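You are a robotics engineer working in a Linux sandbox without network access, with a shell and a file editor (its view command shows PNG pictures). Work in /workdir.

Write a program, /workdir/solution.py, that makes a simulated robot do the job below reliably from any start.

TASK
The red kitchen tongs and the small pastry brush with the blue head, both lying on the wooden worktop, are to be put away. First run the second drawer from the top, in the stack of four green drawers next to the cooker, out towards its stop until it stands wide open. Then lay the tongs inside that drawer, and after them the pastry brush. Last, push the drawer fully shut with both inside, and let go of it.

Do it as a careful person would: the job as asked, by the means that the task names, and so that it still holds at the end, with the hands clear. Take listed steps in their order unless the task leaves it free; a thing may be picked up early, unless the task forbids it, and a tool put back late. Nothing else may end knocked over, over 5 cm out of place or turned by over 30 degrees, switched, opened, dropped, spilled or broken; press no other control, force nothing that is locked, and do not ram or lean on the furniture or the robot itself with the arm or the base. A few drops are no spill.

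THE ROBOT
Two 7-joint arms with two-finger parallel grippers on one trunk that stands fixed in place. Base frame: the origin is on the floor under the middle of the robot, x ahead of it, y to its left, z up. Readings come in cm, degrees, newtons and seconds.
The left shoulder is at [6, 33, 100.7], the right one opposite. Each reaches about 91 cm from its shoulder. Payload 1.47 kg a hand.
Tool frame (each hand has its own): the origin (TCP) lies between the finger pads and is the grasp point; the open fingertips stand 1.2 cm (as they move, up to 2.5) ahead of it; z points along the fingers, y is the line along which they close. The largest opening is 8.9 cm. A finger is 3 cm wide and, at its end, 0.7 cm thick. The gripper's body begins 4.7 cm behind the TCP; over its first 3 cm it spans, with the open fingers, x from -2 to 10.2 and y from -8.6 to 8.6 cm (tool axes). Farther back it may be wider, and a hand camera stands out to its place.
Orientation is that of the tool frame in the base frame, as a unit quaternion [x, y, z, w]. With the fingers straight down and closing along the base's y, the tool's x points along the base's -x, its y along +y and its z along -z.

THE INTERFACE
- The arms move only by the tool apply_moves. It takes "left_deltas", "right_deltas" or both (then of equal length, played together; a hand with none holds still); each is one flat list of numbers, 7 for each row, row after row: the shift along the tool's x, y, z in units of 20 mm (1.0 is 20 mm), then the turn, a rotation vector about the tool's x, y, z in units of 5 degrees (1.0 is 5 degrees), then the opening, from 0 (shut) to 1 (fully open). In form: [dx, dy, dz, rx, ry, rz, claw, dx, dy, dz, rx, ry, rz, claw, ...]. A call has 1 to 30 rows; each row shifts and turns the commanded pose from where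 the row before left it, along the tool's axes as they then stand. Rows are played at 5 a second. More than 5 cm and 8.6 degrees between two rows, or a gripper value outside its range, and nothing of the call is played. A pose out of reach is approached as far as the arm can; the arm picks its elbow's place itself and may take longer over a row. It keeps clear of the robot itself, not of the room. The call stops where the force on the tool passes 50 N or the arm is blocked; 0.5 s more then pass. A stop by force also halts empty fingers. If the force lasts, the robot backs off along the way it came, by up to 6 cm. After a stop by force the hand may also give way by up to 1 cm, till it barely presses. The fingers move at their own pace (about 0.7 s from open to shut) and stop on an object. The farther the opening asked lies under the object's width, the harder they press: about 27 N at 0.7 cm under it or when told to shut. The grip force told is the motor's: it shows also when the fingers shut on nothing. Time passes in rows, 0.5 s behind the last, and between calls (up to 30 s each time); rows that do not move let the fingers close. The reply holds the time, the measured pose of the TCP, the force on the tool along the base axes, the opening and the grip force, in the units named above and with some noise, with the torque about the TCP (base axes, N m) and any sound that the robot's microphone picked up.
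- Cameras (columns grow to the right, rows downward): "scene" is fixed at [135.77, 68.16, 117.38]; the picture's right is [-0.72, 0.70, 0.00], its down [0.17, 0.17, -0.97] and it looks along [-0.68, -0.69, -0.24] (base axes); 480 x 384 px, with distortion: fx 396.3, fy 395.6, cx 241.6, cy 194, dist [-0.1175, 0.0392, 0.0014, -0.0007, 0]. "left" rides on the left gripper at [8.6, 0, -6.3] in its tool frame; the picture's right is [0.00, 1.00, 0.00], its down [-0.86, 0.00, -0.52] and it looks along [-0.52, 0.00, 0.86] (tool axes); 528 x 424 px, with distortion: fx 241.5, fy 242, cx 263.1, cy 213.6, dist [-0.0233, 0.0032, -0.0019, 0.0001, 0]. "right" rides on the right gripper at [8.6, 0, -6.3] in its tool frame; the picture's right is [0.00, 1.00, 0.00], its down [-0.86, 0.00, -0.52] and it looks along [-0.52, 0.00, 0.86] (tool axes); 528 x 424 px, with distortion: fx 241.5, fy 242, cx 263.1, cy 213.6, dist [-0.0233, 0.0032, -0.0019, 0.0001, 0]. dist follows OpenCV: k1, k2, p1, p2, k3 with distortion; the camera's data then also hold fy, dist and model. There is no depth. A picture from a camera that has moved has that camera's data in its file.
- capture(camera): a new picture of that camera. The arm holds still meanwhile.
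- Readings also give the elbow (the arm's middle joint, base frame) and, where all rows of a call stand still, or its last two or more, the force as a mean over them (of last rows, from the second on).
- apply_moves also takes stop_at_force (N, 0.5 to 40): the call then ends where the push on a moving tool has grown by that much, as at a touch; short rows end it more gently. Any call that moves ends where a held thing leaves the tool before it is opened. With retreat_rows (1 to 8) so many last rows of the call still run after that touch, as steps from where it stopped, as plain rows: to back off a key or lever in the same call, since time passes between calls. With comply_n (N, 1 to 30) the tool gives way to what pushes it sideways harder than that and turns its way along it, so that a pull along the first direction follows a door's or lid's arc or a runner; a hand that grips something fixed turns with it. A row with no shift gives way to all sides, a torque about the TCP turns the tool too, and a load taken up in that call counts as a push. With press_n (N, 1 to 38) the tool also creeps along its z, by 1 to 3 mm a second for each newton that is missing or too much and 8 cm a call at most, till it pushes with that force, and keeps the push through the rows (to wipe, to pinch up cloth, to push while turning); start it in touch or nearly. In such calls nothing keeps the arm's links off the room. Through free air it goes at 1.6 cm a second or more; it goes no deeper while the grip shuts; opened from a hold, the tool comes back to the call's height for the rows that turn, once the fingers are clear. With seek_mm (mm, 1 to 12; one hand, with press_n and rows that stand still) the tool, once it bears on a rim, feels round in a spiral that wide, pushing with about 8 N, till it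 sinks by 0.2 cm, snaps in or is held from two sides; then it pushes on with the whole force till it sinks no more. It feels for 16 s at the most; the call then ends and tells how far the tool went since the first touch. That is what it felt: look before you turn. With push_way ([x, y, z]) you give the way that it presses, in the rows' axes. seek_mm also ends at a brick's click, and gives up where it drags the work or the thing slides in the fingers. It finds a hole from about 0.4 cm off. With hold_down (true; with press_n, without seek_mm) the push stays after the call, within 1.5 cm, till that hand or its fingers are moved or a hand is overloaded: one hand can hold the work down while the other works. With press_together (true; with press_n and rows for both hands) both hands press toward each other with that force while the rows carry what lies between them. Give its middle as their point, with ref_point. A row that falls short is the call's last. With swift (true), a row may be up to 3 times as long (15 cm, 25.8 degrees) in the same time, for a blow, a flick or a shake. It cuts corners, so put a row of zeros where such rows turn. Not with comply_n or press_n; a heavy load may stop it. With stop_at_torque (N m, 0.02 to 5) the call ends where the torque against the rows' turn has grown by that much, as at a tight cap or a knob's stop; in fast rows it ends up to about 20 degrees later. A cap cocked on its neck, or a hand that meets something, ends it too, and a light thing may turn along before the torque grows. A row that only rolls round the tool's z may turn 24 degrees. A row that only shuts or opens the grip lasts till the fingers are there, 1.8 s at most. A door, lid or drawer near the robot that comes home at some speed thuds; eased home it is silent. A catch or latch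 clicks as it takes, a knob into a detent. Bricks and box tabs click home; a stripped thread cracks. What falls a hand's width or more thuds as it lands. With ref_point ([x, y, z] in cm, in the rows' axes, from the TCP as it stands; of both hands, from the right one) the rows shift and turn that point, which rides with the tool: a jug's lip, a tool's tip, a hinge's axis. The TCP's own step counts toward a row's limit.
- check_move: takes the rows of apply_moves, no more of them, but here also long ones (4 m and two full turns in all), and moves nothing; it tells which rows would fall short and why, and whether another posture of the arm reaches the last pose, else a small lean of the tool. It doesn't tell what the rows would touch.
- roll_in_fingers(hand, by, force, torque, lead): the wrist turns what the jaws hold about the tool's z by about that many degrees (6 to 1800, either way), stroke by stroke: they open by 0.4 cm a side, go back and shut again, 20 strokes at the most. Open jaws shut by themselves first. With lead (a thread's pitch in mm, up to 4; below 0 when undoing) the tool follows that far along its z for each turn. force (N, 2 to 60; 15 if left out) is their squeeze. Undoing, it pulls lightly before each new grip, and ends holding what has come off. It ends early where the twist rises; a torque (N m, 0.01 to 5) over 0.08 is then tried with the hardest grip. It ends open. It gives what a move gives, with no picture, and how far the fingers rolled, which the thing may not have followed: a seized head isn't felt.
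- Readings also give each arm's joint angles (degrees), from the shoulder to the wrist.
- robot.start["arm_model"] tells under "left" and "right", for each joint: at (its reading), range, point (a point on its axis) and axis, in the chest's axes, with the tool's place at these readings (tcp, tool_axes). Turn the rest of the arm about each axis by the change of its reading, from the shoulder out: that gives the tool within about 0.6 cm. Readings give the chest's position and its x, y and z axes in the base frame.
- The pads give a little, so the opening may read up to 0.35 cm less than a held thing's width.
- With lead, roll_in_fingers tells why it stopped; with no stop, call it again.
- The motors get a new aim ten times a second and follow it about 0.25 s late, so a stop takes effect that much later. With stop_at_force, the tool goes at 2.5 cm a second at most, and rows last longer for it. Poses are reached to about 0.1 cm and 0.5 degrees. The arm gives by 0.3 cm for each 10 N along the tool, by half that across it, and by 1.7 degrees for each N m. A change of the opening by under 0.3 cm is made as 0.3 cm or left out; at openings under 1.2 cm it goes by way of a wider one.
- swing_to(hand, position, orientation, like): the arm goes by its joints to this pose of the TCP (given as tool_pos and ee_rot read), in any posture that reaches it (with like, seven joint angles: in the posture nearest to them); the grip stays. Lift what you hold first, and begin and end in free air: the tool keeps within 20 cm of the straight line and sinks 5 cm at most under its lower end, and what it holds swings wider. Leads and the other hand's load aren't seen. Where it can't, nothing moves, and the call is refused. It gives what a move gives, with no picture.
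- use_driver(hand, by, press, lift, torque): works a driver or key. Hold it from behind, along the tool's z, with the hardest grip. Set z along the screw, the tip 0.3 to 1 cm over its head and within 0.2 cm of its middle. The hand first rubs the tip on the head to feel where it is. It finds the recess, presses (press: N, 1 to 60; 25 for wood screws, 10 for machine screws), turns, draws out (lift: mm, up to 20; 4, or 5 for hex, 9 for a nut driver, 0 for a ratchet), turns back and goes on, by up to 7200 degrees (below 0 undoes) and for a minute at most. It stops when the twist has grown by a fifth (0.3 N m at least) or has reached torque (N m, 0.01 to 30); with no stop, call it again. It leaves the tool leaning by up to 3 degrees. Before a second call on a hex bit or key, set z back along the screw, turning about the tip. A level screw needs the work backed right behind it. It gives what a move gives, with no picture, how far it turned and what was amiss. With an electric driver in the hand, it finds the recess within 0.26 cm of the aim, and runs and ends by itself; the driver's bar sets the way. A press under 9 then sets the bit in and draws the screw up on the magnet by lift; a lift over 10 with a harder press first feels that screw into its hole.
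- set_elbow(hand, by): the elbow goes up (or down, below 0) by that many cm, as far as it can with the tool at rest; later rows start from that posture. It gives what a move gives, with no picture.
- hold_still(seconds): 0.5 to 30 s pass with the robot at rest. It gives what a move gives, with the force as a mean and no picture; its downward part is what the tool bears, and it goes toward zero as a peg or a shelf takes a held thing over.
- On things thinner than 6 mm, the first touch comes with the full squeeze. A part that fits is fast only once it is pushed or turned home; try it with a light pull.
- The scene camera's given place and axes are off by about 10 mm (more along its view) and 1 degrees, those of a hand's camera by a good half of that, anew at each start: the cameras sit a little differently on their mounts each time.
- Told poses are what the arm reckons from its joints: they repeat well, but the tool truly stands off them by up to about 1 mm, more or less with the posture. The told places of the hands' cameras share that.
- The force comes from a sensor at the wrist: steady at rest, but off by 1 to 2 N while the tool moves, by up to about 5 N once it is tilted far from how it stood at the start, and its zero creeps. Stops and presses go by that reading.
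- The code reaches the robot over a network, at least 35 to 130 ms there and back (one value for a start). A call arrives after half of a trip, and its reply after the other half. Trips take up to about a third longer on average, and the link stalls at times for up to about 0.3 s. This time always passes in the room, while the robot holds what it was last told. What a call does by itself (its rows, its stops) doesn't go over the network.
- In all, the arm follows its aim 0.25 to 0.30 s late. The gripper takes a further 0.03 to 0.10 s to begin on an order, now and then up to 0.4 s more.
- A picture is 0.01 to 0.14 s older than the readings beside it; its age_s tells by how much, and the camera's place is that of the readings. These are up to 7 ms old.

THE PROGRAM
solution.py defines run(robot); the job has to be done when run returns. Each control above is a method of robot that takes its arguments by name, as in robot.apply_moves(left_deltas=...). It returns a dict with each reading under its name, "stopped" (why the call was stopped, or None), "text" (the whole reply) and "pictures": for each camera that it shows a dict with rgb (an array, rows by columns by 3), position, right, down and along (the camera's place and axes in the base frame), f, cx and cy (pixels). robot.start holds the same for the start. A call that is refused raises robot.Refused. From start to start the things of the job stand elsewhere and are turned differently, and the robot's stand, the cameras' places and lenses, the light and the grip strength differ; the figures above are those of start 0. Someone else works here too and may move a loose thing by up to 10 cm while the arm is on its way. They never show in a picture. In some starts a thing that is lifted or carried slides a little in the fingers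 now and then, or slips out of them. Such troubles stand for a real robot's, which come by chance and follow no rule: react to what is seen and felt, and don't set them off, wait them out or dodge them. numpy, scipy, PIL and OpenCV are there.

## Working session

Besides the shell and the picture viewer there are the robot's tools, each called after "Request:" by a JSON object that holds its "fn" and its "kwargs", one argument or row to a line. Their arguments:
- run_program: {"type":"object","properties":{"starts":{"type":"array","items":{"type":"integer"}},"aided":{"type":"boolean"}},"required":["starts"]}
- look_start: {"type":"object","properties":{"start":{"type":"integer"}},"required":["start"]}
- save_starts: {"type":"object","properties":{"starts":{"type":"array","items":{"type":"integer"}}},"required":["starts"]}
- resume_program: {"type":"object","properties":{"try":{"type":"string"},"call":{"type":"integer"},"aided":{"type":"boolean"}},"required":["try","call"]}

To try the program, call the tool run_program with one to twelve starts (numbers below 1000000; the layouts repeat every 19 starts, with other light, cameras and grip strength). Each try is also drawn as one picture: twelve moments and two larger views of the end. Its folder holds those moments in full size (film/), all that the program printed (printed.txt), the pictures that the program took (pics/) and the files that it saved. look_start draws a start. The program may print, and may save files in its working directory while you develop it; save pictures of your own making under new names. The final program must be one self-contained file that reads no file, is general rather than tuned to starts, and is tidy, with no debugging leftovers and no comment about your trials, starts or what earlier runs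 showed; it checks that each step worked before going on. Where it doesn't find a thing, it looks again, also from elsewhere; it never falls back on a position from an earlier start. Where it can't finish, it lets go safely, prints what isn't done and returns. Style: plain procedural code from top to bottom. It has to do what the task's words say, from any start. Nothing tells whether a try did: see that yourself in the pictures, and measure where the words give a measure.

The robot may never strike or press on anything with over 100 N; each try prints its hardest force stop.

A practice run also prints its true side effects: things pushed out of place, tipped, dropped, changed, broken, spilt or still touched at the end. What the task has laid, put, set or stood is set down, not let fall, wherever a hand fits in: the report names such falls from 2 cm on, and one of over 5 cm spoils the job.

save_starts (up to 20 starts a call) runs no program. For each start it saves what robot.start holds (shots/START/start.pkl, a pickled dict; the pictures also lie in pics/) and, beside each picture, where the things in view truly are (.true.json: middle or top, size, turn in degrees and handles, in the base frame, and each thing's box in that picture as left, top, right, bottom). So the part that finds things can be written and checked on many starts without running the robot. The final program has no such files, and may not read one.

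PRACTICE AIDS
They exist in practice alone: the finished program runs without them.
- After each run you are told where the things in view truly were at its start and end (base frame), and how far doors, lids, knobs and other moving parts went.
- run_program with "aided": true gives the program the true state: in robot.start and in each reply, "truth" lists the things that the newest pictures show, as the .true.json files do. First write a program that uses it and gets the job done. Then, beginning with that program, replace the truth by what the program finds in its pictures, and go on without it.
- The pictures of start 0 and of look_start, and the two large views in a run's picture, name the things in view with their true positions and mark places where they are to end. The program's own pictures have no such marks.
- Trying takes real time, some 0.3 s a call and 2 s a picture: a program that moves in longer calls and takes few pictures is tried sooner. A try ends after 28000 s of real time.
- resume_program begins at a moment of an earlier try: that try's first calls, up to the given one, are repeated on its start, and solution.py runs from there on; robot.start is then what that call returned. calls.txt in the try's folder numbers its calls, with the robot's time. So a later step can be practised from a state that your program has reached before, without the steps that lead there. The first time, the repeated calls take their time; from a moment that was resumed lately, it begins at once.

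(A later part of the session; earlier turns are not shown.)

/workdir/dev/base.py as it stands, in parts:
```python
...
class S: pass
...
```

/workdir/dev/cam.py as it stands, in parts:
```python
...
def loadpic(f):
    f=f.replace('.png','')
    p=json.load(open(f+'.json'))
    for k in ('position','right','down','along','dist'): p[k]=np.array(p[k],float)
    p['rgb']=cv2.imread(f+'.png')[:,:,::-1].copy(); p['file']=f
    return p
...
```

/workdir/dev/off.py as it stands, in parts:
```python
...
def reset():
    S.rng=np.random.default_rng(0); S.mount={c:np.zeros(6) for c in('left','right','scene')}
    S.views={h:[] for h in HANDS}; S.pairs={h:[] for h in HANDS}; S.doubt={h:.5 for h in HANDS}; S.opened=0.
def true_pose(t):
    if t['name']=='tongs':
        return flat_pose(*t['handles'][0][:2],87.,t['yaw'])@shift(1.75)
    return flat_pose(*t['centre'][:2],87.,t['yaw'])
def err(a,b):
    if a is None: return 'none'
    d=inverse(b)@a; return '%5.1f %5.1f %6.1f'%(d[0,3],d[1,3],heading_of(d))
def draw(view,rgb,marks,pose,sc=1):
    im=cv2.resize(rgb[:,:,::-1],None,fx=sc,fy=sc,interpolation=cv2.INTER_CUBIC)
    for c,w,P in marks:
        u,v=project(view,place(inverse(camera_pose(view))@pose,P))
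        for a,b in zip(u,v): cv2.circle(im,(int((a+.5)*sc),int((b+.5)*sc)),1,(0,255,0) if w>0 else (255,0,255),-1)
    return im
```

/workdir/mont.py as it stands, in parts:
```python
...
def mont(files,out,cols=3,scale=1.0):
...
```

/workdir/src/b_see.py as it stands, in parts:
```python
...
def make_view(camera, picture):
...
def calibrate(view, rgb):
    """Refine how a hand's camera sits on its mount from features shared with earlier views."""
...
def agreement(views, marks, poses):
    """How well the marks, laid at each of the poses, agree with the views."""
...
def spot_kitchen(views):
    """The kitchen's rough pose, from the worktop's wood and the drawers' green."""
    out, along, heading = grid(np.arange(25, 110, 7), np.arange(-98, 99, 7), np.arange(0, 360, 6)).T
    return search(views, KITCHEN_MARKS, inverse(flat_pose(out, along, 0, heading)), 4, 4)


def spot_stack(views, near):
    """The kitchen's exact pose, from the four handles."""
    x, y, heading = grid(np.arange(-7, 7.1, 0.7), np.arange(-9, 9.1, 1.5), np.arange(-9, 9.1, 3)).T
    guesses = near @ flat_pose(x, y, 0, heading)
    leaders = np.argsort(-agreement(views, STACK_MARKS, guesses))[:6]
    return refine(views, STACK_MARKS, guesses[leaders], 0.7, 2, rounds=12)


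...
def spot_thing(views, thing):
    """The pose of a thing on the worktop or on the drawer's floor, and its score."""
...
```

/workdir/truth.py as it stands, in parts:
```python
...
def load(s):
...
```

```bash
cd /workdir && cat src/b_see.py
```

```text
# ---------------------------------------------------------------- seeing

def ramp(values, low, high):
    return np.clip((values - low) / (high - low), 0, 1).astype(np.float32)


def colour_maps(rgb):
    """For each colour that matters, how well every pixel shows it (0 to 1)."""
    logs = np.log(cv2.GaussianBlur(rgb.astype(np.float32), (0, 0), 0.7) + 4)
    warm, yellow, light = logs[..., 0] - logs[..., 1], logs[..., 1] - logs[..., 2], logs[..., 1]
    around = np.log(cv2.medianBlur(rgb, 31).astype(np.float32) + 4)
    glow = warm + yellow - (around[..., 0] - around[..., 2])
    shine = light - around[..., 1]
    slope = np.hypot(cv2.Sobel(light, cv2.CV_32F, 1, 0), cv2.Sobel(light, cv2.CV_32F, 0, 1)) / 8
    hollow = cv2.morphologyEx(np.ascontiguousarray(light), cv2.MORPH_BLACKHAT, np.ones((13, 13)))
    return {
        "wood": ramp(yellow, 0.16, 0.23) * ramp(warm, 0.08, 0.14) * ramp(light, 4.2, 4.5),
        "green": ramp(yellow - warm, 0.05, 0.1) * ramp(warm, 0.2, 0.13) * ramp(light, 5.2, 5.0),
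        "red": ramp(warm - 0.6 * yellow, 0.3, 0.7),
        "blue": ramp(yellow, -0.04, -0.22) * ramp(light, 3.2, 3.6),
        "brass": np.maximum(ramp(glow, 0.08, 0.35), ramp(shine, 0.35, 0.7)),
        "edge": slope / (slope + 0.025),
        "spot": ramp(cv2.GaussianBlur(hollow, (0, 0), 1.0), 0.1, 0.5)}


def make_view(camera, picture):
    axes = np.column_stack([picture["right"], picture["down"], picture["along"]])
    return SimpleNamespace(
        camera=camera, maps=colour_maps(picture["rgb"]),
        told=make_pose(picture["position"], Rotation.from_matrix(axes).as_matrix()),
        lens=np.array([[picture["f"], 0, picture["cx"]],
                       [0, picture.get("fy", picture["f"]), picture["cy"]], [0, 0, 1]]),
        dist=np.array(picture.get("dist", np.zeros(5)), float))


def mount_error(values):
    return make_pose(values[:3], Rotation.from_rotvec(np.radians(values[3:])).as_matrix())


def camera_pose(view):
    return view.told @ mount_error(S.mount[view.camera])


def pixel_rays(view, pixels):
    """Unit rays through these pixels, in the camera's axes."""
    flat = cv2.undistortPoints(np.reshape(pixels, (-1, 1, 2)).astype(float), view.lens, view.dist)
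    rays = np.column_stack([flat.reshape(-1, 2), np.ones(len(flat))])
    return rays / np.linalg.norm(rays, axis=1, keepdims=True)


def project(view, points):
    """Pixel columns and rows of points in the camera's frame; far outside if not in view."""
    depth = np.maximum(points[..., 2], 1e-3)
    x, y = np.clip(points[..., 0] / depth, -2, 2), np.clip(points[..., 1] / depth, -2, 2)
    k1, k2, p1, p2, k3 = view.dist
    r = x * x + y * y
    scale = 1 + r * (k1 + r * (k2 + r * k3))
    column = view.lens[0, 0] * (x * scale + 2 * p1 * x * y + p2 * (r + 2 * x * x)) + view.lens[0, 2]
    row = view.lens[1, 1] * (y * scale + p1 * (r + 2 * y * y) + 2 * p2 * x * y) + view.lens[1, 2]
    return np.where(points[..., 2] > 2, column, -99).astype(np.float32), row.astype(np.float32)


def ray_misses(values, pairs):
    """By how many pixels the rays of matched features pass each other, given a mount error."""
    error, misses = mount_error(values), []
    for first, second, rays_a, rays_b in pairs:
        a, b = first.told @ error, second.told @ error
        base = (a[:3, 3] - b[:3, 3]) / np.linalg.norm(a[:3, 3] - b[:3, 3])
        ray_b = rays_b @ b[:3, :3].T
        normal_a, normal_b = np.cross(base, rays_a @ a[:3, :3].T), np.cross(base, ray_b)
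        size = np.sqrt((normal_a ** 2).sum(1) + (normal_b ** 2).sum(1)) + 1e-6
        misses.append(first.lens[0, 0] * (normal_a * ray_b).sum(1) / size)
    return np.concatenate(misses)


def calibrate(view, rgb):
    """Refine how a hand's camera sits on its mount from features shared with earlier views."""
    hand = view.camera
    sift = cv2.SIFT_create(1200, contrastThreshold=0.012, enable_precise_upscale=True)
    features, view.codes = sift.detectAndCompute(cv2.cvtColor(rgb, cv2.COLOR_RGB2GRAY), None)
    if len(features) < 20:
        return
    view.rays = pixel_rays(view, [feature.pt for feature in features])
    for other in S.views[hand]:
        if apart(view.told, other.told)[0] < 5:
            continue
        matches = [(m.queryIdx, m.trainIdx)
                   for m, rival in cv2.BFMatcher().knnMatch(view.codes, other.codes, k=2)
                   if m.distance < 0.75 * rival.distance]
        ours, theirs = np.array(matches, int).reshape(-1, 2).T
        rays_a, rays_b = view.rays[ours], other.rays[theirs]
        usable = np.linalg.norm(rays_a - rays_b, axis=1) > 0.02  # not on the gripper itself
        usable &= abs(ray_misses(S.mount[hand], [(view, other, rays_a, rays_b)])) < 12
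        if usable.sum() >= 12:
            chosen = S.rng.permutation(np.flatnonzero(usable))[:60]
            S.pairs[hand].append((view, other, rays_a[chosen], rays_b[chosen]))
    S.views[hand].append(view)
    if not S.pairs[hand]:
        return
    for scale in (3.0, 1.0, 0.4):
        fit = least_squares(lambda x: np.concatenate([ray_misses(x, S.pairs[hand]), x]),
                            S.mount[hand], loss="cauchy", f_scale=scale)
        S.mount[hand] = fit.x
    spread = 0.5 * np.sqrt(np.diag(np.linalg.inv(fit.jac.T @ fit.jac + np.eye(6))))
    S.doubt[hand] = spread.max()


def agreement(views, marks, poses):
    """How well the marks, laid at each of the poses, agree with the views."""
    total = np.zeros(len(poses))
    for view in views:
        seen_from_camera = inverse(camera_pose(view)) @ poses
        for colour, weight, points in marks:
            columns, rows = project(view, place(seen_from_camera, points))
            total += weight * cv2.remap(view.maps[colour], columns, rows, cv2.INTER_LINEAR).mean(1)
    return total / len(views)


def refine(views, marks, poses, size, degrees, rounds=9):
    """Slide and turn each pose on its level to agree better; give the best one and its score."""
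    count, tries = len(poses), 60
    for step in 0.72 ** np.arange(rounds):
        x, y, heading = S.rng.normal(size=(3, count * tries)) * step * [[size], [size], [degrees]]
        nudges = flat_pose(x, y, 0, heading).reshape(count, tries, 4, 4)
        nudges[:, 0] = np.eye(4)
        options = poses[:, None] @ nudges
        scores = agreement(views, marks, options.reshape(-1, 4, 4)).reshape(count, tries)
        poses = options[np.arange(count), scores.argmax(1)]
    best = scores.max(1).argmax()
    return poses[best], scores[best].max()


def search(views, marks, guesses, size, degrees):
    """Refine the best guess of every heading; give the best outcome and its score."""
    scores = agreement(views, marks, guesses)
    sectors = heading_of(guesses) // 24
    leaders = [np.where(sectors == sector, scores, -9).argmax() for sector in np.unique(sectors)]
    return refine(views, marks, guesses[leaders], size, degrees)


def spot_kitchen(views):
    """The kitchen's rough pose, from the worktop's wood and the drawers' green."""
    out, along, heading = grid(np.arange(25, 110, 7), np.arange(-98, 99, 7), np.arange(0, 360, 6)).T
    return search(views, KITCHEN_MARKS, inverse(flat_pose(out, along, 0, heading)), 4, 4)


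def spot_stack(views, near):
    """The kitchen's exact pose, from the four handles."""
    x, y, heading = grid(np.arange(-7, 7.1, 0.7), np.arange(-9, 9.1, 1.5), np.arange(-9, 9.1, 3)).T
    guesses = near @ flat_pose(x, y, 0, heading)
    leaders = np.argsort(-agreement(views, STACK_MARKS, guesses))[:6]
    return refine(views, STACK_MARKS, guesses[leaders], 0.7, 2, rounds=12)


def spot_drawer(views):
    """How far the second drawer's handle stands out, and the score of that."""
    outs = np.arange(-1.5, DRAWER_TRAVEL + 2, 0.1)
    scores = agreement(views, handle_marks([HANDLE_Z]), S.kitchen @ shift(outs))
    return outs[scores.argmax()], scores.max()


def in_drawer(points, margin):
    """Whether points of the base frame lie over the drawer's floor, that far from its walls."""
    local = place(inverse(S.kitchen @ shift(S.opened)), points)[..., :2]
    return ((local > DRAWER_INSIDE[0] + margin) & (local < DRAWER_INSIDE[1] - margin)).all(-1)


def on_worktop(points, margin):
    x, y, _ = np.moveaxis(place(inverse(S.kitchen), points), -1, 0)
    return (x > -58 + margin) & (x < -margin) & (y > -80 + margin) & (y < 100 - margin)


def spot_thing(views, thing):
    """The pose of a thing on the worktop or on the drawer's floor, and its score."""
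    best = None, 0.0
    model = thing.marks[0][2]
    for level, supports in ((WORKTOP_Z, on_worktop), (DRAWER_FLOOR_Z, in_drawer)):
        spots = [np.zeros((0, 3))]
        for view in views:
            rows, columns = np.nonzero(view.maps[thing.colour] > 0.5)
            if len(rows):
                camera = camera_pose(view)
                rays = pixel_rays(view, np.column_stack([columns, rows])) @ camera[:3, :3].T
                reach = (level + thing.height / 2 - camera[2, 3]) / np.minimum(rays[:, 2], -1e-6)
                points = (camera[:3, 3] + reach[:, None] * rays)[reach > 0]
                spots.append(points[supports(points, -3)])
        spots = np.vstack(spots)
        if len(spots) < 5:
            continue
        count = 12000
        x, y, _ = S.rng.choice(spots, count).T
        model_x, model_y, _ = S.rng.choice(model, count).T
        guesses = flat_pose(x, y, level, S.rng.uniform(-180, 180, count)) @ shift(-model_x, -model_y)
        pose, score = search(views, thing.marks, guesses, 0.8, 5)
        if score > best[1]:
            best = pose, score
    return best
```

```bash
cd /workdir && cat dev/kin.py dev/base.py dev/off.py dev/t5.py truth.py mont.py; nproc; free -g
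```

```text
def skew(a):
    return np.array([[0,-a[2],a[1]],[a[2],0,-a[0]],[-a[1],a[0],0]])
def make_arm(start,h):
    m=start['arm_model'][h]
    C=np.array(start['chest axes']).T; c=np.array(start['chest position'])
    ax=np.array([unit(C@a) for a in np.array(m['axis'])])
    U,_,V=np.linalg.svd(C@np.array(m['tool_axes']).T)
    return dict(at=np.radians(m['at']),lim=np.radians(m['range']),pt=np.array(m['point'])@C.T+c,ax=ax,tcp=C@m['tcp']+c,R=U@V,S=np.array([skew(a) for a in ax]))
def fk(A,q):
    q=np.atleast_2d(q); d=q-A['at']; N=len(q)
    R=np.tile(np.eye(3),(N,1,1)); t=np.zeros((N,3)); pts=[]; axs=[]
    for j in range(7):
        S_=A['S'][j]; p=A['pt'][j]
        pts.append(R@p+t); axs.append(R@A['ax'][j])
        Q=np.eye(3)+np.sin(d[:,j])[:,None,None]*S_+(1-np.cos(d[:,j]))[:,None,None]*(S_@S_)
        R=R@Q; t=pts[-1]-R@p
    return R@A['tcp']+t,R@A['R'],np.stack(pts,1),np.stack(axs,1)
def jac(p,pts,axs):
    return np.concatenate([np.cross(axs,p[:,None]-pts)/100,axs],2).transpose(0,2,1)
def pose_error(p,R,p1,R1):
    return np.concatenate([(p1-p)/100,Rot.from_matrix(R1@R.transpose(0,2,1)).as_rotvec()],1)
def ik(A,q,p1,R1,steps,damp=1e-4,cap=0.4):
    for _ in range(steps):
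        p,R,pts,axs=fk(A,q); J=jac(p,pts,axs); e=pose_error(p,R,p1,R1)
        dq=(J.transpose(0,2,1)@np.linalg.solve(J@J.transpose(0,2,1)+damp*np.eye(6),e[:,:,None]))[:,:,0]
        q=np.clip(q+dq*np.minimum(1,cap/(abs(dq).max(1,keepdims=True)+1e-9)),A['lim'][:,0],A['lim'][:,1])
    p,R,_,_=fk(A,q); e=pose_error(p,R,p1,R1)
    return q,np.linalg.norm(e[:,:3],axis=1)*100+np.degrees(np.linalg.norm(e[:,3:],axis=1))/5
HAND=np.array([[0,2.5,-9.5,4],[0,-2.5,-9.5,4],[0,0,-14,4.5],[0,0,-19,4.5],[0,0,-24.5,5.5],[8.9,0,-7.2,2.6],[6,0,-9.5,2],[-4.5,0,-10,2.5]])
def spheres(A,q,w=8.9):
    p,R,pts,axs=fk(A,q)
    H=np.vstack([HAND,[[0,s*(w/2+1.7),-4,1.7] for s in(1,-1)],[[0,s*(w/2+2),-6.7,2.2] for s in(1,-1)]])
    hand=p[:,None]+np.einsum('nij,kj->nki',R,H[:,:3])
    sh,up,el,wr=pts[:,1],pts[:,2],pts[:,3],pts[:,4]
    f=axs[:,4]*np.sign(((el-wr)*axs[:,4]).sum(1))[:,None]
    arm=np.stack([wr,wr+7*f,wr+15*f,wr+24*f,el,(sh+3*up)/4,(sh+up)/2,sh],1)
    return np.concatenate([hand,arm],1),np.r_[H[:,3],7.5,7.5,6,8,9.5,7,7,10]
import numpy as np, cv2, pickle, json
from scipy.spatial.transform import Rotation as Rot
np.set_printoptions(precision=2,suppress=True,linewidth=160)
UP=np.array([0,0,1.])
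def unit(v): 
    v=np.asarray(v,float); return v/np.linalg.norm(v)
def pose(st,h): return np.array(st[h+'_tool_pos'],float),Rot.from_quat(st[h+'_ee_rot']).as_matrix()
def frame(z,x=None,y=None):
    z=unit(z)
    if x is not None:
        x=unit(np.asarray(x,float)-z*np.dot(x,z)); y=np.cross(z,x)
    else:
        y=unit(np.asarray(y,float)-z*np.dot(y,z)); x=np.cross(y,z)
    return np.column_stack([x,y,z])
def rows_to(p,R,p1,R1,claw,step=3.0,turn=7.0):
    rv=Rot.from_matrix(R.T@R1).as_rotvec()
    n=int(max(1,np.ceil(np.linalg.norm(p1-p)/step),np.ceil(np.degrees(np.linalg.norm(rv))/turn)))
    out=[]
    for i in range(n):
        Ri=R@Rot.from_rotvec(rv*i/n).as_matrix()
        out.append(list(Ri.T@(p1-p)/n/2)+list(np.degrees(rv)/n/5)+[claw])
    return out
class S: pass
def init(robot):
    S.robot=robot; S.st=robot.start; S.claw={'left':1.,'right':1.}; S.log=[]
def show(h,tag=''):
    st=S.st
    print(tag,h,'t',st['time_s'],'p',st[h+'_tool_pos'],'q',st[h+'_joint angles'],'F',st[h+'_contact_force'],'M',st[h+'_moment'],'w',st[h+'_grip_width'],st[h+'_grasp_force'],'stop',st['stopped'])
def play(h,rows,**kw):
    for i in range(0,len(rows),30):
        S.st=S.robot.apply_moves(**{h+'_deltas':[float(x) for r in rows[i:i+30] for x in r]},**kw)
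        S.log.append({k:v for k,v in S.st.items() if k!='pictures'})
        if S.st['stopped']: break
    return S.st
def move(h,p1,R1=None,claw=None,step=3.0,turn=7.0,**kw):
    p,R=pose(S.st,h)
    if R1 is None: R1=R
    if claw is not None: S.claw[h]=claw
    play(h,rows_to(p,R,np.asarray(p1,float),R1,S.claw[h],step,turn),**kw)
    p2,R2=pose(S.st,h)
    show(h,'move err %.2f %.2f'%(np.linalg.norm(p2-p1),np.degrees(Rot.from_matrix(R2.T@R1).magnitude())))
    return S.st
def grip(h,claw,n=1):
    S.claw[h]=claw
    play(h,[[0]*6+[claw]]*n); show(h,'grip')
def snap(c):
    r=S.robot.capture(camera=c); return r
def kframe(st):
    dr=[t for t in st['truth'] if 'drawer' in t['name']][0]
    n=unit(dr['axis']); h=np.array(dr['handles'][0])-n*dr['now']
    return h,n,np.cross(UP,n)
import sys,time,glob,os,json; sys.path.insert(0,'/workdir/dev'); sys.path.insert(0,'/workdir')
for f in sorted(glob.glob('/workdir/src/[a-z]_*.py')): exec(compile(open(f).read(),f,'exec'))
from truth import load
from cam import loadpic
np.set_printoptions(precision=2,suppress=True,linewidth=170)
def reset():
    S.rng=np.random.default_rng(0); S.mount={c:np.zeros(6) for c in('left','right','scene')}
    S.views={h:[] for h in HANDS}; S.pairs={h:[] for h in HANDS}; S.doubt={h:.5 for h in HANDS}; S.opened=0.
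def true_pose(t):
    if t['name']=='tongs':
        return flat_pose(*t['handles'][0][:2],87.,t['yaw'])@shift(1.75)
    return flat_pose(*t['centre'][:2],87.,t['yaw'])
def err(a,b):
    if a is None: return 'none'
    d=inverse(b)@a; return '%5.1f %5.1f %6.1f'%(d[0,3],d[1,3],heading_of(d))
def draw(view,rgb,marks,pose,sc=1):
    im=cv2.resize(rgb[:,:,::-1],None,fx=sc,fy=sc,interpolation=cv2.INTER_CUBIC)
    for c,w,P in marks:
        u,v=project(view,place(inverse(camera_pose(view))@pose,P))
        for a,b in zip(u,v): cv2.circle(im,(int((a+.5)*sc),int((b+.5)*sc)),1,(0,255,0) if w>0 else (255,0,255),-1)
    return im
exec(open('/workdir/dev/off.py').read())
for s in range(38):
    reset(); d,th,K=load(s); t0=time.time()
    V=[make_view(c,p) for c,p in d['pictures'].items()]
    k,sc=spot_kitchen(V); S.kitchen=k; t1=time.time()
    out=f'{s:2d} K {err(k,K)} {sc:.2f} ({agreement(V,KITCHEN_MARKS,K[None])[0]:.2f}) {t1-t0:.1f}s'
    for T in (TONGS,BRUSH):
        p,sc=spot_thing(V,T); out+=f' | {err(p,true_pose(th[T.name]))} {sc:.2f}'
    print(out,'%.1fs'%(time.time()-t1))
import pickle,json,numpy as np
def load(s):
    d=pickle.load(open(f'/workdir/shots/{s}/start.pkl','rb'))
    th={}
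    for c in ['scene','left','right']:
        for t in json.load(open(f'/workdir/shots/{s}/pics/000_{c}.true.json'))['things']:
            th[t['name']]=t
    dr=th['second left kitchen unit drawer']
    n=np.array(dr['axis']); n/=np.linalg.norm(n)
    h=np.array(dr['handles'][0])
    K=np.eye(4); K[:3,0]=n; K[:3,1]=np.cross([0,0,1],n); K[:2,3]=h[:2]
    return d,th,K
import sys,cv2,numpy as np,glob,os
def mont(files,out,cols=3,scale=1.0):
    ims=[]
    for f in files:
        i=cv2.imread(f) if isinstance(f,str) else f.copy()
        i=cv2.resize(i,(int(528*scale),int(424*scale)),interpolation=cv2.INTER_AREA if scale<1 else cv2.INTER_CUBIC)
        if isinstance(f,str): cv2.putText(i,os.path.basename(f)[:-4],(3,14),0,0.5,(0,255,255),1)
        ims.append(i)
    while len(ims)%cols: ims.append(np.zeros_like(ims[0]))
    cv2.imwrite(out,np.vstack([np.hstack(ims[r:r+cols]) for r in range(0,len(ims),cols)]))
if __name__=='__main__':
    mont(sys.argv[3:],'/workdir/v.jpg',int(sys.argv[1]),float(sys.argv[2]))
2
               total        used        free      shared  buff/cache   available
Mem:               3           0           3           0           0           3
Swap:              0           0           0
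```

```bash
cd /workdir && python -c "
import pickle,numpy as np
from truth import load
d,th,K=load(0)
for k,v in d.items():
    if k not in('pictures',): print(k,':',v if k!='text' else '')
print({k:(v if k!='rgb' else v.shape) for k,v in d['pictures']['left'].items()})
for k,v in th.items(): print(k,v)
"; cat dev/cam.py; cat runs/005_start8/printed.txt | tail -40
```

```text
stopped : None
text : 
time_s : 0.0
left_tool_pos : [36.87, 13.18, 110.76]
left_ee_rot : [0.0, 1.0, 0.0, 0.0]
left_contact_force : [0.0, 0.0, 0.0]
left_moment : [0.0, 0.0, 0.0]
left_grip_width : 8.88
left_grasp_force : 0.1
left_joint angles : [52.4, -22.0, -15.4, 114.6, -5.7, 86.6, -141.6]
left_elbow : [3.3, 38.8, 129.8]
right_tool_pos : [33.54, -20.08, 117.27]
right_ee_rot : [0.001, 1.0, 0.001, 0.0]
right_contact_force : [0.0, 0.0, 0.0]
right_moment : [0.0, 0.0, 0.0]
right_grip_width : 8.88
right_grasp_force : 0.0
right_joint angles : [67.3, -34.5, -25.5, 109.5, -14.4, 101.8, -137.1]
right_elbow : [3.2, -45.6, 127.5]
chest position : [-0.0, 0.01, 100.71]
chest axes : [[1.0, 0.0, 0.0], [0.0, 1.0, 0.0], [0.0, 0.0, 1.0]]
arm_model : {'left': {'at': [52.42, -21.99, -15.42, 114.64, -5.72, 86.64, -141.6], 'range': [[-175.0, 175.0], [-116.0, 118.0], [-175.0, 175.0], [-3.0, 181.0], [-175.0, 175.0], [-95.0, 178.0], [-175.0, 175.0]], 'point': [[6.0, 33.0, 0.0], [6.0, 33.0, 0.0], [-0.69, 41.69, 27.17], [3.28, 38.83, 29.06], [30.9, 17.91, 34.76], [30.9, 17.91, 34.76], [36.86, 13.18, 25.05]], 'axis': [[0.0, 0.0, -1.0], [0.7925, 0.6098, 0.0], [0.2283, -0.2967, -0.9273], [0.6137, 0.7833, -0.0995], [-0.7822, 0.6203, 0.0586], [0.6214, 0.7835, 0.0], [0.0, 0.0, 1.0]], 'slides': [False, False, False, False, False, False, False], 'tcp': [36.86, 13.18, 10.08], 'tool_axes': [[-1.0, 0.0003, 0.0], [0.0003, 1.0, 0.0], [0.0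, 0.0, -1.0]]}, 'right': {'at': [67.34, -34.5, -25.55, 109.54, -14.36, 101.81, -137.13], 'range': [[-175.0, 175.0], [-116.0, 118.0], [-175.0, 175.0], [-3.0, 181.0], [-175.0, 175.0], [-95.0, 178.0], [-175.0, 175.0]], 'point': [[6.0, -33.0, 0.0], [6.0, -33.0, 0.0], [-0.39, -48.31, 24.15], [3.2, -45.58, 26.83], [27.97, -25.28, 41.23], [27.97, -25.28, 41.23], [33.55, -20.1, 31.54]], 'axis': [[0.0, 0.0, 1.0], [-0.9228, 0.3853, 0.0], [-0.2182, -0.5226, 0.8242], [-0.6956, 0.6756, 0.2443], [0.718, 0.6648, 0.2059], [-0.6796, 0.7335, 0.0016], [-0.0001, 0.0021, -1.0]], 'slides': [False, False, False, False, False, False, False], 'tcp': [33.55, -20.07, 16.56], 'tool_axes': [[-1.0, 0.001, 0.0001], [0.001, 1.0, 0.0021], [-0.0001, 0.0021, -1.0]]}}
{'position': array([ 28.35,  13.15, 117.07]), 'right': array([3.0e-04, 1.0e+00, 2.3e-03]), 'down': array([ 0.8565, -0.0015,  0.5161]), 'along': array([ 0.5161,  0.0017, -0.8565]), 'f': 241.5, 'cx': 263.1, 'cy': 213.6, 'fy': 242.0, 'dist': array([-0.0233,  0.0032, -0.0019,  0.0001,  0.    ]), 'model': 'radial', 'age_s': 0.095, 'rgb': (424, 528, 3)}
second left kitchen unit drawer {'name': 'second left kitchen unit drawer', 'centre': [88.9, -28.8, 61.0], 'handles': [[71.9, -11.8, 62.4]], 'moves': 'slides', 'axis': [-0.71, 0.71, 0.0], 'now': 0.0, 'shut_open': [0.0, 45.5], 'box': [230, 201, 319, 293]}
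tongs {'name': 'tongs', 'centre': [91.4, -11.6, 88.5], 'size': [26.9, 4.5, 3.0], 'yaw': 151.0, 'tilt': 0, 'foot_top_z': [87.0, 90.0], 'handles': [[94.9, -11.9, 88.5]], 'box': [269, 327, 318, 387]}
pastry brush {'name': 'pastry brush', 'centre': [73.1, -33.1, 87.6], 'size': [20.6, 3.6, 1.1], 'yaw': 114.0, 'tilt': 0, 'foot_top_z': [87.0, 88.1], 'handles': [[74.7, -36.6, 87.5]], 'box': [166, 293, 248, 326]}
import numpy as np, cv2, json, glob, os
from scipy.spatial.transform import Rotation as Rot
from scipy.optimize import least_squares
np.set_printoptions(precision=2,suppress=True,linewidth=160)
def loadpic(f):
    f=f.replace('.png','')
    p=json.load(open(f+'.json'))
    for k in ('position','right','down','along','dist'): p[k]=np.array(p[k],float)
    p['rgb']=cv2.imread(f+'.png')[:,:,::-1].copy(); p['file']=f
    return p
def camR(p): return np.column_stack([p['right'],p['down'],p['along']])
def fix(p,x):
    q=dict(p); R=camR(p); q['position']=p['position']+R@x[:3]
    R=R@Rot.from_rotvec(np.radians(x[3:6])).as_matrix()
    q['right'],q['down'],q['along']=R.T
    return q
def Km(p): return np.array([[p['f'],0,p['cx']],[0,p['fy'],p['cy']],[0,0,1]])
def proj(p,P):
    c=(np.atleast_2d(P)-p['position'])@camR(p)
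    x=c[:,0]/c[:,2]; y=c[:,1]/c[:,2]; r=x*x+y*y; k1,k2,p1,p2,k3=p['dist']
    s=1+k1*r+k2*r*r
    return np.c_[p['f']*(x*s+2*p1*x*y+p2*(r+2*x*x))+p['cx'],p['fy']*(y*s+p1*(r+2*y*y)+2*p2*x*y)+p['cy']]
def rays(p,uv):
    n=cv2.undistortPoints(np.array(uv,float).reshape(-1,1,2),Km(p),p['dist']).reshape(-1,2)
    d=np.c_[n,np.ones(len(n))]@camR(p).T
    return d/np.linalg.norm(d,axis=1,keepdims=True)
def onplane(p,uv,n,c):
    d=rays(p,uv); t=(c-p['position']@n)/(d@n); return p['position']+d*t[:,None]
def tri(obs):
    A=np.zeros((3,3));b=np.zeros(3)
    for p,uv in obs:
        d=rays(p,[uv])[0]; M=np.eye(3)-np.outer(d,d); A+=M; b+=M@p['position']
    X=np.linalg.solve(A,b)
    return X,[float(np.linalg.norm(proj(p,X)[0]-uv).round(1)) for p,uv in obs]
def selfcal(pics):
    sift=cv2.SIFT_create(contrastThreshold=0.01)
    F=[sift.detectAndCompute(cv2.cvtColor(p['rgb'],cv2.COLOR_RGB2GRAY),None) for p in pics]
    pairs=[]
    for i in range(len(pics)):
        for j in range(i):
            if np.linalg.norm(pics[i]['position']-pics[j]['position'])<2: continue
            m=[a for a,b in cv2.BFMatcher().knnMatch(F[i][1],F[j][1],k=2) if a.distance<0.7*b.distance]
            a=np.array([F[i][0][k.queryIdx].pt for k in m]); b=np.array([F[j][0][k.trainIdx].pt for k in m])
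            if len(a)<5: continue
            ok=np.linalg.norm(a-b,axis=1)>4
            if ok.sum()>3: pairs.append((i,j,a[ok]-0.25,b[ok]-0.25))
    def res(x):
        P=[fix(p,x) for p in pics]; out=[]
        for i,j,a,b in pairs:
            da,db=rays(P[i],a),rays(P[j],b); t=P[i]['position']-P[j]['position']; t/=np.linalg.norm(t)
            na,nb=np.cross(t,da),np.cross(t,db)
            out.append(240*(na*db).sum(1)/np.sqrt((na**2).sum(1)+(nb**2).sum(1)))
        return np.concatenate(out+[x[:6]*1.0])
    r=least_squares(res,np.zeros(6),loss='cauchy',f_scale=2.0)
    r=least_squares(res,r.x,loss='cauchy',f_scale=0.4)
    print('selfcal',r.x,'n',len(r.fun),'med',np.median(abs(r.fun)),'before',np.median(abs(res(np.zeros(6)))))
    return r.x
move err 0.13 0.26 left t 2.8 p [32.04, 40.09, 109.91] q [41.2, -52.1, -31.5, 127.6, -24.5, 99.1, -163.5] F [-0.1, 0.3, 0.0] M [-0.04, -0.01, 0.0] w 8.89 0.0 stop None
ik [[ 26.93  37.08 -23.82  58.96  14.13  86.49  91.65]] [0.]
swing right t 8.2 p [67.91, -18.42, 101.88] q [27.6, 37.5, -25.2, 58.6, 15.0, 86.8, 91.4] F [0.0, 0.2, 0.1] M [-0.03, 0.0, 0.0] w 8.89 0.1 stop None
   like [ 26.93  37.08 -23.82  58.96  14.13  86.49  91.65]
   [('tongs', [69.5, -19.5, 88.3], -85.0, 2), ('pastr', [56.2, -34.0, 87.6], -32.0, 0)]
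move err 0.08 0.11 right t 9.9 p [68.29, -23.33, 103.96] q [34.8, 42.0, -32.8, 53.2, -3.7, 91.4, 93.9] F [0.1, -0.1, 0.5] M [0.04, 0.04, -0.01] w 8.89 0.1 stop None
move err 0.12 0.12 right t 11.6 p [67.18, -11.42, 97.81] q [39.2, 53.9, -29.3, 40.7, -0.9, 95.9, 104.6] F [0.2, -0.1, 0.6] M [0.03, 0.05, -0.01] w 8.89 0.0 stop None
move err 0.13 0.29 right t 13.3 p [67.93, -18.44, 95.01] q [28.6, 36.5, -23.3, 71.4, 14.3, 74.8, 90.4] F [0.5, -0.2, 0.6] M [0.02, 0.09, 0.0] w 8.89 0.0 stop None
move err 0.07 0.27 right t 16.3 p [67.85, -18.37, 89.84] q [29.1, 38.1, -22.7, 77.4, 15.1, 67.4, 90.2] F [0.4, 0.0, 0.7] M [0.0, 0.07, -0.01] w 8.89 0.0 stop None
zero right t 20.0 p [67.85, -18.38, 89.89] q [29.1, 38.1, -22.7, 77.4, 15.0, 67.4, 90.2] F [0.4, 0.0, 0.7] M [0.01, 0.06, -0.01] w 8.89 0.1 stop None
grip right t 21.2 p [67.85, -18.38, 89.89] q [29.1, 38.1, -22.7, 77.4, 15.0, 67.4, 90.2] F [0.3, 0.0, 0.8] M [0.0, 0.05, 0.0] w 5.28 0.1 stop None
grip right t 22.3 p [67.88, -18.35, 89.92] q [29.1, 38.1, -22.7, 77.4, 15.0, 67.4, 90.2] F [1.0, 0.2, 1.0] M [-0.01, 0.05, -0.01] w 4.55 1.3 stop None
grip right t 23.3 p [67.87, -18.36, 89.95] q [29.2, 38.1, -22.7, 77.3, 15.0, 67.5, 90.2] F [0.0, -0.3, 1.6] M [-0.02, 0.06, -0.02] w 3.63 2.1 stop None
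grip right t 24.4 p [67.89, -18.36, 89.95] q [29.2, 38.1, -22.8, 77.4, 14.9, 67.4, 90.3] F [0.6, -0.3, 2.9] M [-0.02, -0.01, 0.01] w 2.73 3.2 stop None
grip right t 25.4 p [67.86, -18.37, 89.93] q [29.2, 38.0, -22.8, 77.5, 14.9, 67.4, 90.3] F [0.2, -0.2, 1.1] M [-0.01, 0.02, 0.01] w 1.87 3.3 stop None
grip right t 26.6 p [67.85, -18.36, 89.91] q [29.2, 38.0, -22.8, 77.5, 14.9, 67.4, 90.3] F [0.2, -0.1, 0.6] M [0.01, 0.03, 0.01] w 1.23 27.9 stop None
   [('tongs', [67.7, -19.6, 88.2], -93.0, 2), ('pastr', [56.2, -34.0, 87.6], -32.0, 0)]
move err 0.08 0.49 right t 28.6 p [67.87, -18.47, 95.9] q [28.1, 36.6, -23.0, 69.6, 13.8, 76.8, 90.7] F [0.3, 0.4, -0.6] M [-0.04, 0.05, -0.01] w 1.23 28.4 stop None
   [('tongs', [67.7, -19.5, 93.9], -92.0, 2), ('pastr', [56.2, -34.0, 87.6], -32.0, 0)]
load right t 32.4 p [67.87, -18.44, 95.9] q [28.1, 36.6, -23.0, 69.6, 13.8, 76.8, 90.7] F [0.4, 0.4, -0.7] M [-0.03, 0.06, -0.01] w 1.23 27.8 stop None
move err 0.07 0.27 right t 34.0 p [74.91, -25.48, 95.84] q [11.3, 60.3, -20.0, 27.4, 17.3, 93.7, 87.3] F [0.2, 0.1, -0.9] M [0.0, 0.04, -0.01] w 1.23 28.0 stop None
   [('tongs', [74.8, -26.5, 93.9], -93.0, 2), ('pastr', [56.2, -34.0, 87.6], -32.0, 0)]
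move err 2.27 0.28 right t 44.4 p [70.64, -30.15, 90.45] q [17.5, 40.6, -22.9, 72.3, 16.0, 70.1, 79.1] F [-0.5, 0.3, 0.9] M [0.01, 0.07, 0.06] w 1.23 27.6 stop stopped in row 15 (right hand): the force on the tool changed by as much as was asked; the commanded pose now lies on the row's line, as far along as the tool got
grip right t 45.6 p [70.71, -30.05, 90.44] q [17.6, 40.8, -22.9, 72.1, 15.8, 70.1, 79.3] F [0.5, 0.1, -0.2] M [-0.02, 0.08, 0.0] w 6.25 0.0 stop None
   [('tongs', [72.3, -31.1, 88.5], -85.0, 0), ('pastr', [56.2, -34.0, 87.6], -32.0, 0)]
move err 0.13 0.13 right t 47.3 p [69.19, -31.21, 101.9] q [15.6, 35.9, -23.8, 60.9, 13.8, 85.6, 80.0] F [0.0, -0.2, 0.4] M [0.04, 0.01, 0.01] w 6.25 0.0 stop None
   [('tongs', [72.3, -31.1, 88.5], -85.0, 0), ('pastr', [56.2, -34.0, 87.6], -32.0, 0)]
move err 0.18 0.24 right t 49.8 p [56.19, -33.88, 101.51] q [17.8, 4.8, -19.6, 103.6, 1.6, 71.7, 29.7] F [0.2, 0.2, 0.4] M [-0.03, 0.03, -0.01] w 8.84 0.0 stop None
move err 0.10 0.24 right t 51.4 p [51.16, -30.79, 97.73] q [18.9, -16.1, -10.1, 138.4, -29.3, 41.5, 60.1] F [-0.1, 0.5, 0.7] M [-0.02, 0.05, -0.03] w 8.84 0.1 stop None
move err 0.12 0.35 right t 53.0 p [56.24, -34.11, 93.68] q [17.5, 8.6, -19.8, 112.2, 3.5, 60.2, 28.2] F [0.0, 0.1, -0.1] M [-0.03, 0.0, -0.01] w 4.84 0.0 stop None
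move err 0.21 0.35 right t 56.5 p [56.12, -33.84, 89.54] q [17.2, 11.3, -19.2, 116.0, 4.7, 53.7, 27.7] F [0.0, 0.2, 0.3] M [-0.02, 0.0, -0.01] w 4.84 0.0 stop None
grip right t 57.8 p [56.13, -33.87, 89.59] q [17.2, 11.0, -19.2, 116.4, 4.7, 53.3, 27.7] F [-0.4, 0.6, 1.6] M [-0.06, 0.1, -0.02] w 2.09 28.3 stop None
   [('tongs', [72.3, -31.1, 88.5], -85.0, 0), ('pastr', [56.2, -34.0, 87.6], -32.0, 0)]
move err 0.02 0.46 right t 59.9 p [56.2, -33.99, 95.67] q [17.4, 7.1, -19.3, 110.5, 2.1, 62.9, 29.4] F [0.3, 0.1, -0.5] M [-0.02, 0.05, -0.01] w 2.09 27.8 stop None
   [('tongs', [72.3, -31.1, 88.5], -85.0, 0), ('pastr', [56.3, -34.1, 93.7], -32.0, 1)]
move err 0.91 0.23 right t 68.2 p [56.23, -33.96, 89.56] q [16.6, 11.1, -18.6, 116.3, 4.6, 53.2, 27.6] F [0.7, 0.1, 0.5] M [-0.04, 0.05, 0.01] w 2.09 27.7 stop stopped in row 4 (right hand): the force on the tool changed by as much as was asked; the commanded pose now lies on the row's line, as far along as the tool got
grip right t 69.5 p [56.23, -33.96, 89.56] q [16.6, 11.1, -18.6, 116.3, 4.6, 53.2, 27.6] F [0.5, 0.2, 0.3] M [-0.04, 0.07, 0.0] w 4.44 0.1 stop None
   [('tongs', [72.3, -31.1, 88.5], -85.0, 0), ('pastr', [56.3, -34.1, 87.6], -32.0, 0)]
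move err 0.07 0.16 right t 71.0 p [56.19, -34.06, 99.61] q [16.6, 5.4, -18.5, 105.9, 1.8, 69.0, 29.5] F [0.4, 0.3, 0.1] M [-0.04, 0.06, 0.01] w 4.49 0.0 stop None
right hand would fall short: row 1 (row 1: the arm is stretched; short by 27.7 cm and 0.0 degrees; no clear posture reaches the last pose from here)
```

View /workdir/runs/005_start8/film.png

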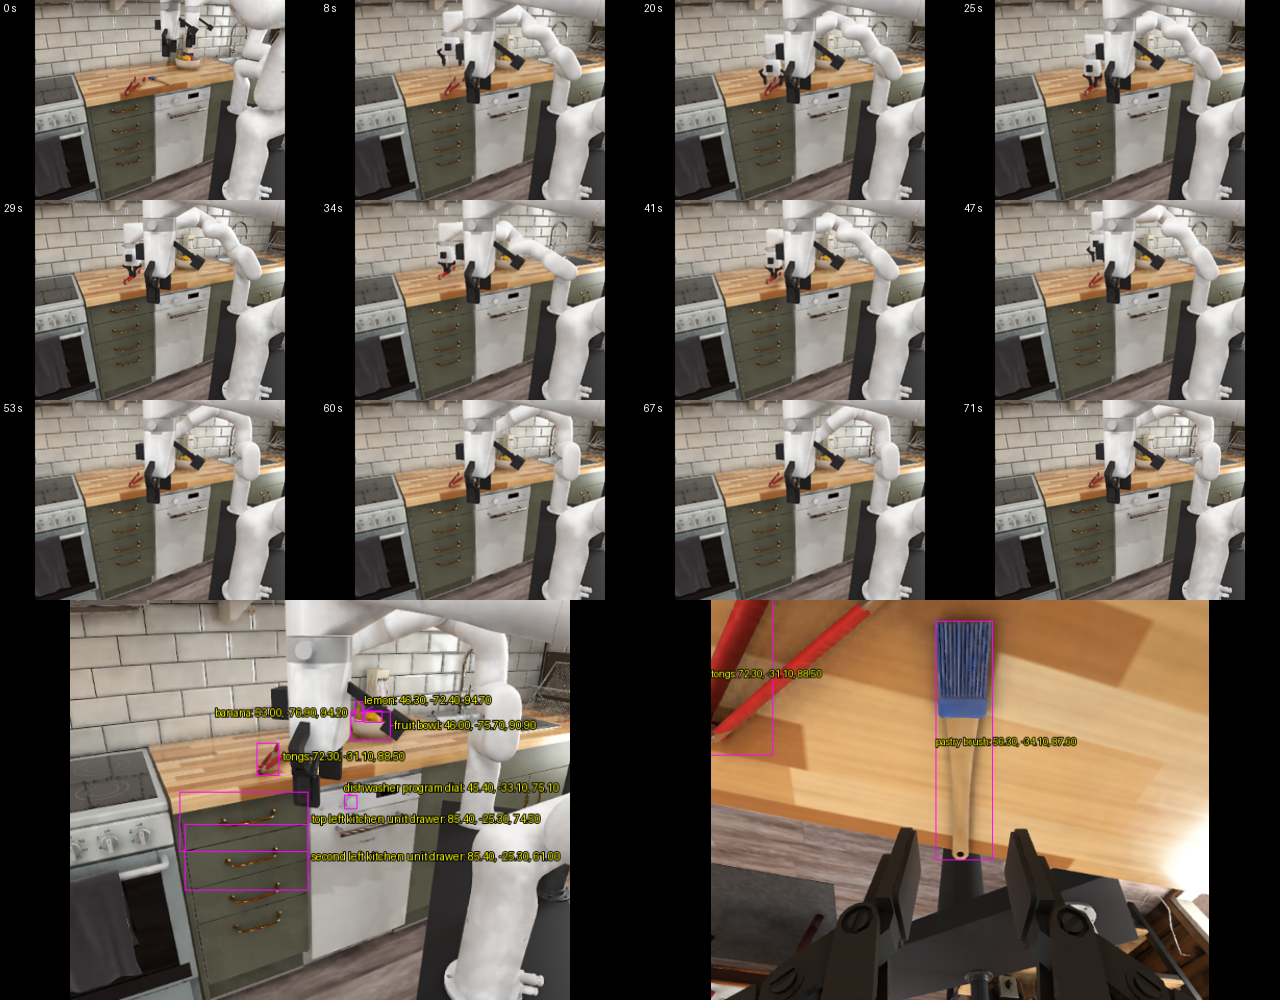

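```bash
cd /workdir && ls runs/002_start12/pics runs/004_start12/pics runs/005_start8/pics | head -120; cat runs/005_start8/pics/004_right.json; ls runs/005_start8 runs/002_start12 runs/004_start12
```

```text
runs/002_start12/pics:
000_left.json
000_left.png
000_right.json
000_right.png
000_scene.json
000_scene.png
002_right.json
002_right.png
004_right.json
004_right.png
007_right.json
007_right.png
009_right.json
009_right.png
012_right.json
012_right.png
014_right.json
014_right.png
017_left.json
017_left.png
019_left.json
019_left.png
021_left.json
021_left.png
024_left.json
024_left.png
026_left.json
026_left.png
028_left.json
028_left.png
029_scene.json
029_scene.png

runs/004_start12/pics:
000_left.json
000_left.png
000_right.json
000_right.png
000_scene.json
000_scene.png
003_left.json
003_left.png
008_left.json
008_left.png
010_left.json
010_left.png
012_left.json
012_left.png
013_scene.json
013_scene.png
022_scene.json
022_scene.png
024_scene.json
024_scene.png
026_scene.json
026_scene.png
028_scene.json
028_scene.png
034_left.json
034_left.png
038_right.json
038_right.png
040_right.json
040_right.png
042_right.json
042_right.png
045_right.json
045_right.png
047_right.json
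047_right.png
055_scene.json
055_scene.png

runs/005_start8/pics:
000_left.json
000_left.png
000_right.json
000_right.png
000_scene.json
000_scene.png
004_right.json
004_right.png
006_right.json
006_right.png
008_right.json
008_right.png
011_right.json
011_right.png
013_right.json
013_right.png
023_right.json
023_right.png
025_right.json
025_right.png
026_scene.json
026_scene.png
030_scene.json
030_scene.png
035_right.json
035_right.png
038_right.json
038_right.png
040_right.json
040_right.png
042_right.json
042_right.png
045_right.json
045_right.png
048_right.json
048_right.png
051_right.json
051_right.png
052_scene.json
052_scene.png
057_right.json
057_right.png
{"position": [68.71, -27.07, 108.1], "right": [-0.9963, -0.0863, 0.0027], "down": [-0.0726, 0.8532, 0.5164], "along": [-0.0469, 0.5143, -0.8564], "f": 241.5, "cx": 263.1, "cy": 213.6, "fy": 242.0, "dist": [-0.0233, 0.0032, -0.0019, 0.0001, 0], "model": "radial", "age_s": 0.044}runs/002_start12:
calls.txt
film
film.png
pics
printed.txt
solution.py

runs/004_start12:
calls.txt
film
film.png
pics
printed.txt
solution.py

runs/005_start8:
calls.txt
film
film.png
pics
printed.txt
solution.py
```

```bash
cd /workdir && cat > dev/t6.py <<'E'
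exec(open('/workdir/dev/off.py').read())
reset(); d,th,K=load(12)
V=[make_view(c,p) for c,p in d['pictures'].items()]
k,sc=spot_kitchen(V); S.kitchen=k; print('rough',err(k,K),sc)
ims=[]
for h,ns in (('left',(0,17,19,21,24,26,28)),('right',(0,2,4,7,9,12,14))):
    views=[]
    for n in ns:
        p=loadpic(f'/workdir/runs/002_start12/pics/{n:03d}_{h}')
        t0=time.time(); v=make_view(h,p); calibrate(v,p['rgb']); t1=time.time(); views.append(v)
        kk,sc=spot_stack([v],k); t2=time.time()
        out=f'{h} {n} mount {S.mount[h]} doubt {S.doubt[h]:.2f} | stack {err(kk,K)} {sc:.2f} (true {agreement([v],STACK_MARKS,K[None])[0]:.2f})'
        for T in (TONGS,BRUSH):
            q,sc=spot_thing([v],T); out+=f' | {err(q,true_pose(th[T.name]))} {sc:.2f}'
        print(out,'%.1f %.1f %.1f'%(t1-t0,t2-t1,time.time()-t2))
        ims.append(draw(v,p['rgb'],STACK_MARKS,kk))
from mont import mont
mont(ims[1:7]+ims[8:],'/workdir/v.jpg',4,0.75)
E
python dev/t6.py
```

```text
rough   3.0  -0.3   -0.5 1.5663593504965927
left 0 mount [0. 0. 0. 0. 0. 0.] doubt 0.50 | stack  -1.0   2.0    1.5 1.09 (true 0.32) |  21.0  31.8   33.3 0.44 | none 0.00 0.1 0.1 0.2
left 17 mount [ 0.18 -1.23 -0.07 -1.05  0.1   3.23] doubt 0.38 | stack   0.6   1.4   -3.2 1.13 (true 0.24) |  -0.4  -3.0   -2.0 0.94 | none 0.00 0.2 0.0 0.2
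left 19 mount [ 0.1  -0.04 -0.05 -0.44  1.18  0.09] doubt 0.33 | stack  -0.2   0.2   -0.1 1.22 (true 1.17) | none 0.00 | none 0.00 0.1 0.0 0.0
left 21 mount [ 0.72  0.14  0.13 -0.42  0.73  0.31] doubt 0.22 | stack  -0.6  -0.3   -2.0 1.23 (true 1.14) | none 0.00 | none 0.00 0.1 0.1 0.0
left 24 mount [ 0.51  0.04  0.16 -0.43  0.82  0.38] doubt 0.11 | stack  -0.3  -0.1   -0.7 1.01 (true 0.97) | none 0.00 | none 0.00 0.2 0.0 0.0
left 26 mount [ 0.49  0.12  0.11 -0.4   0.85  0.29] doubt 0.09 | stack  -0.0  -0.3   -2.2 1.02 (true 0.98) | none 0.00 | none 0.00 0.2 0.1 0.0
left 28 mount [ 0.49  0.14  0.1  -0.39  0.86  0.29] doubt 0.08 | stack  -0.1  -0.2   -1.0 0.89 (true 0.84) | none 0.00 | none 0.00 0.2 0.1 0.0
right 0 mount [0. 0. 0. 0. 0. 0.] doubt 0.50 | stack  -0.1   0.6    2.8 0.83 (true 0.81) |  -0.2  -0.6    4.1 1.00 | none 0.00 0.1 0.1 0.2
right 2 mount [ 0.   -0.   -0.    0.23 -0.19  0.12] doubt 0.35 | stack   0.1   1.1    3.4 0.53 (true 0.48) |   0.2  -0.7    2.9 1.00 |  -0.8  -0.4   -0.0 0.97 0.1 0.0 0.3
right 4 mount [-0.   -0.   -0.    0.27 -0.09  0.06] doubt 0.35 | stack  -5.4  -7.3   -7.3 0.12 (true -0.04) |  -0.0  -0.5    1.4 0.99 | none 0.00 0.1 0.0 0.2
right 7 mount [-0.   -0.   -0.    0.36 -0.04  0.17] doubt 0.35 | stack   2.3  -6.1   -9.6 0.14 (true -0.11) |   0.2  -0.4    0.9 0.84 | none 0.00 0.1 0.0 0.2
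right 9 mount [ 0.01 -0.   -0.01  0.34 -0.17 -0.03] doubt 0.35 | stack  -5.4  -8.7    3.2 0.11 (true 0.00) | -12.2  18.4  168.2 0.60 |  -0.0  -0.4    0.5 0.69 0.1 0.1 0.2
right 12 mount [-0.1   0.01  0.02  0.3  -0.28 -0.2 ] doubt 0.37 | stack   1.8   8.8    2.7 0.00 (true 0.00) | none 0.00 |  -0.0  -0.5    0.6 0.90 0.2 0.0 0.1
right 14 mount [-0.18 -0.01  0.01  0.26 -0.25  0.01] doubt 0.40 | stack   1.2   5.7   -1.8 0.04 (true 0.00) |   0.9  -1.2    1.0 0.62 |  -0.2  -0.8   -0.4 0.93 0.2 0.0 0.2
```

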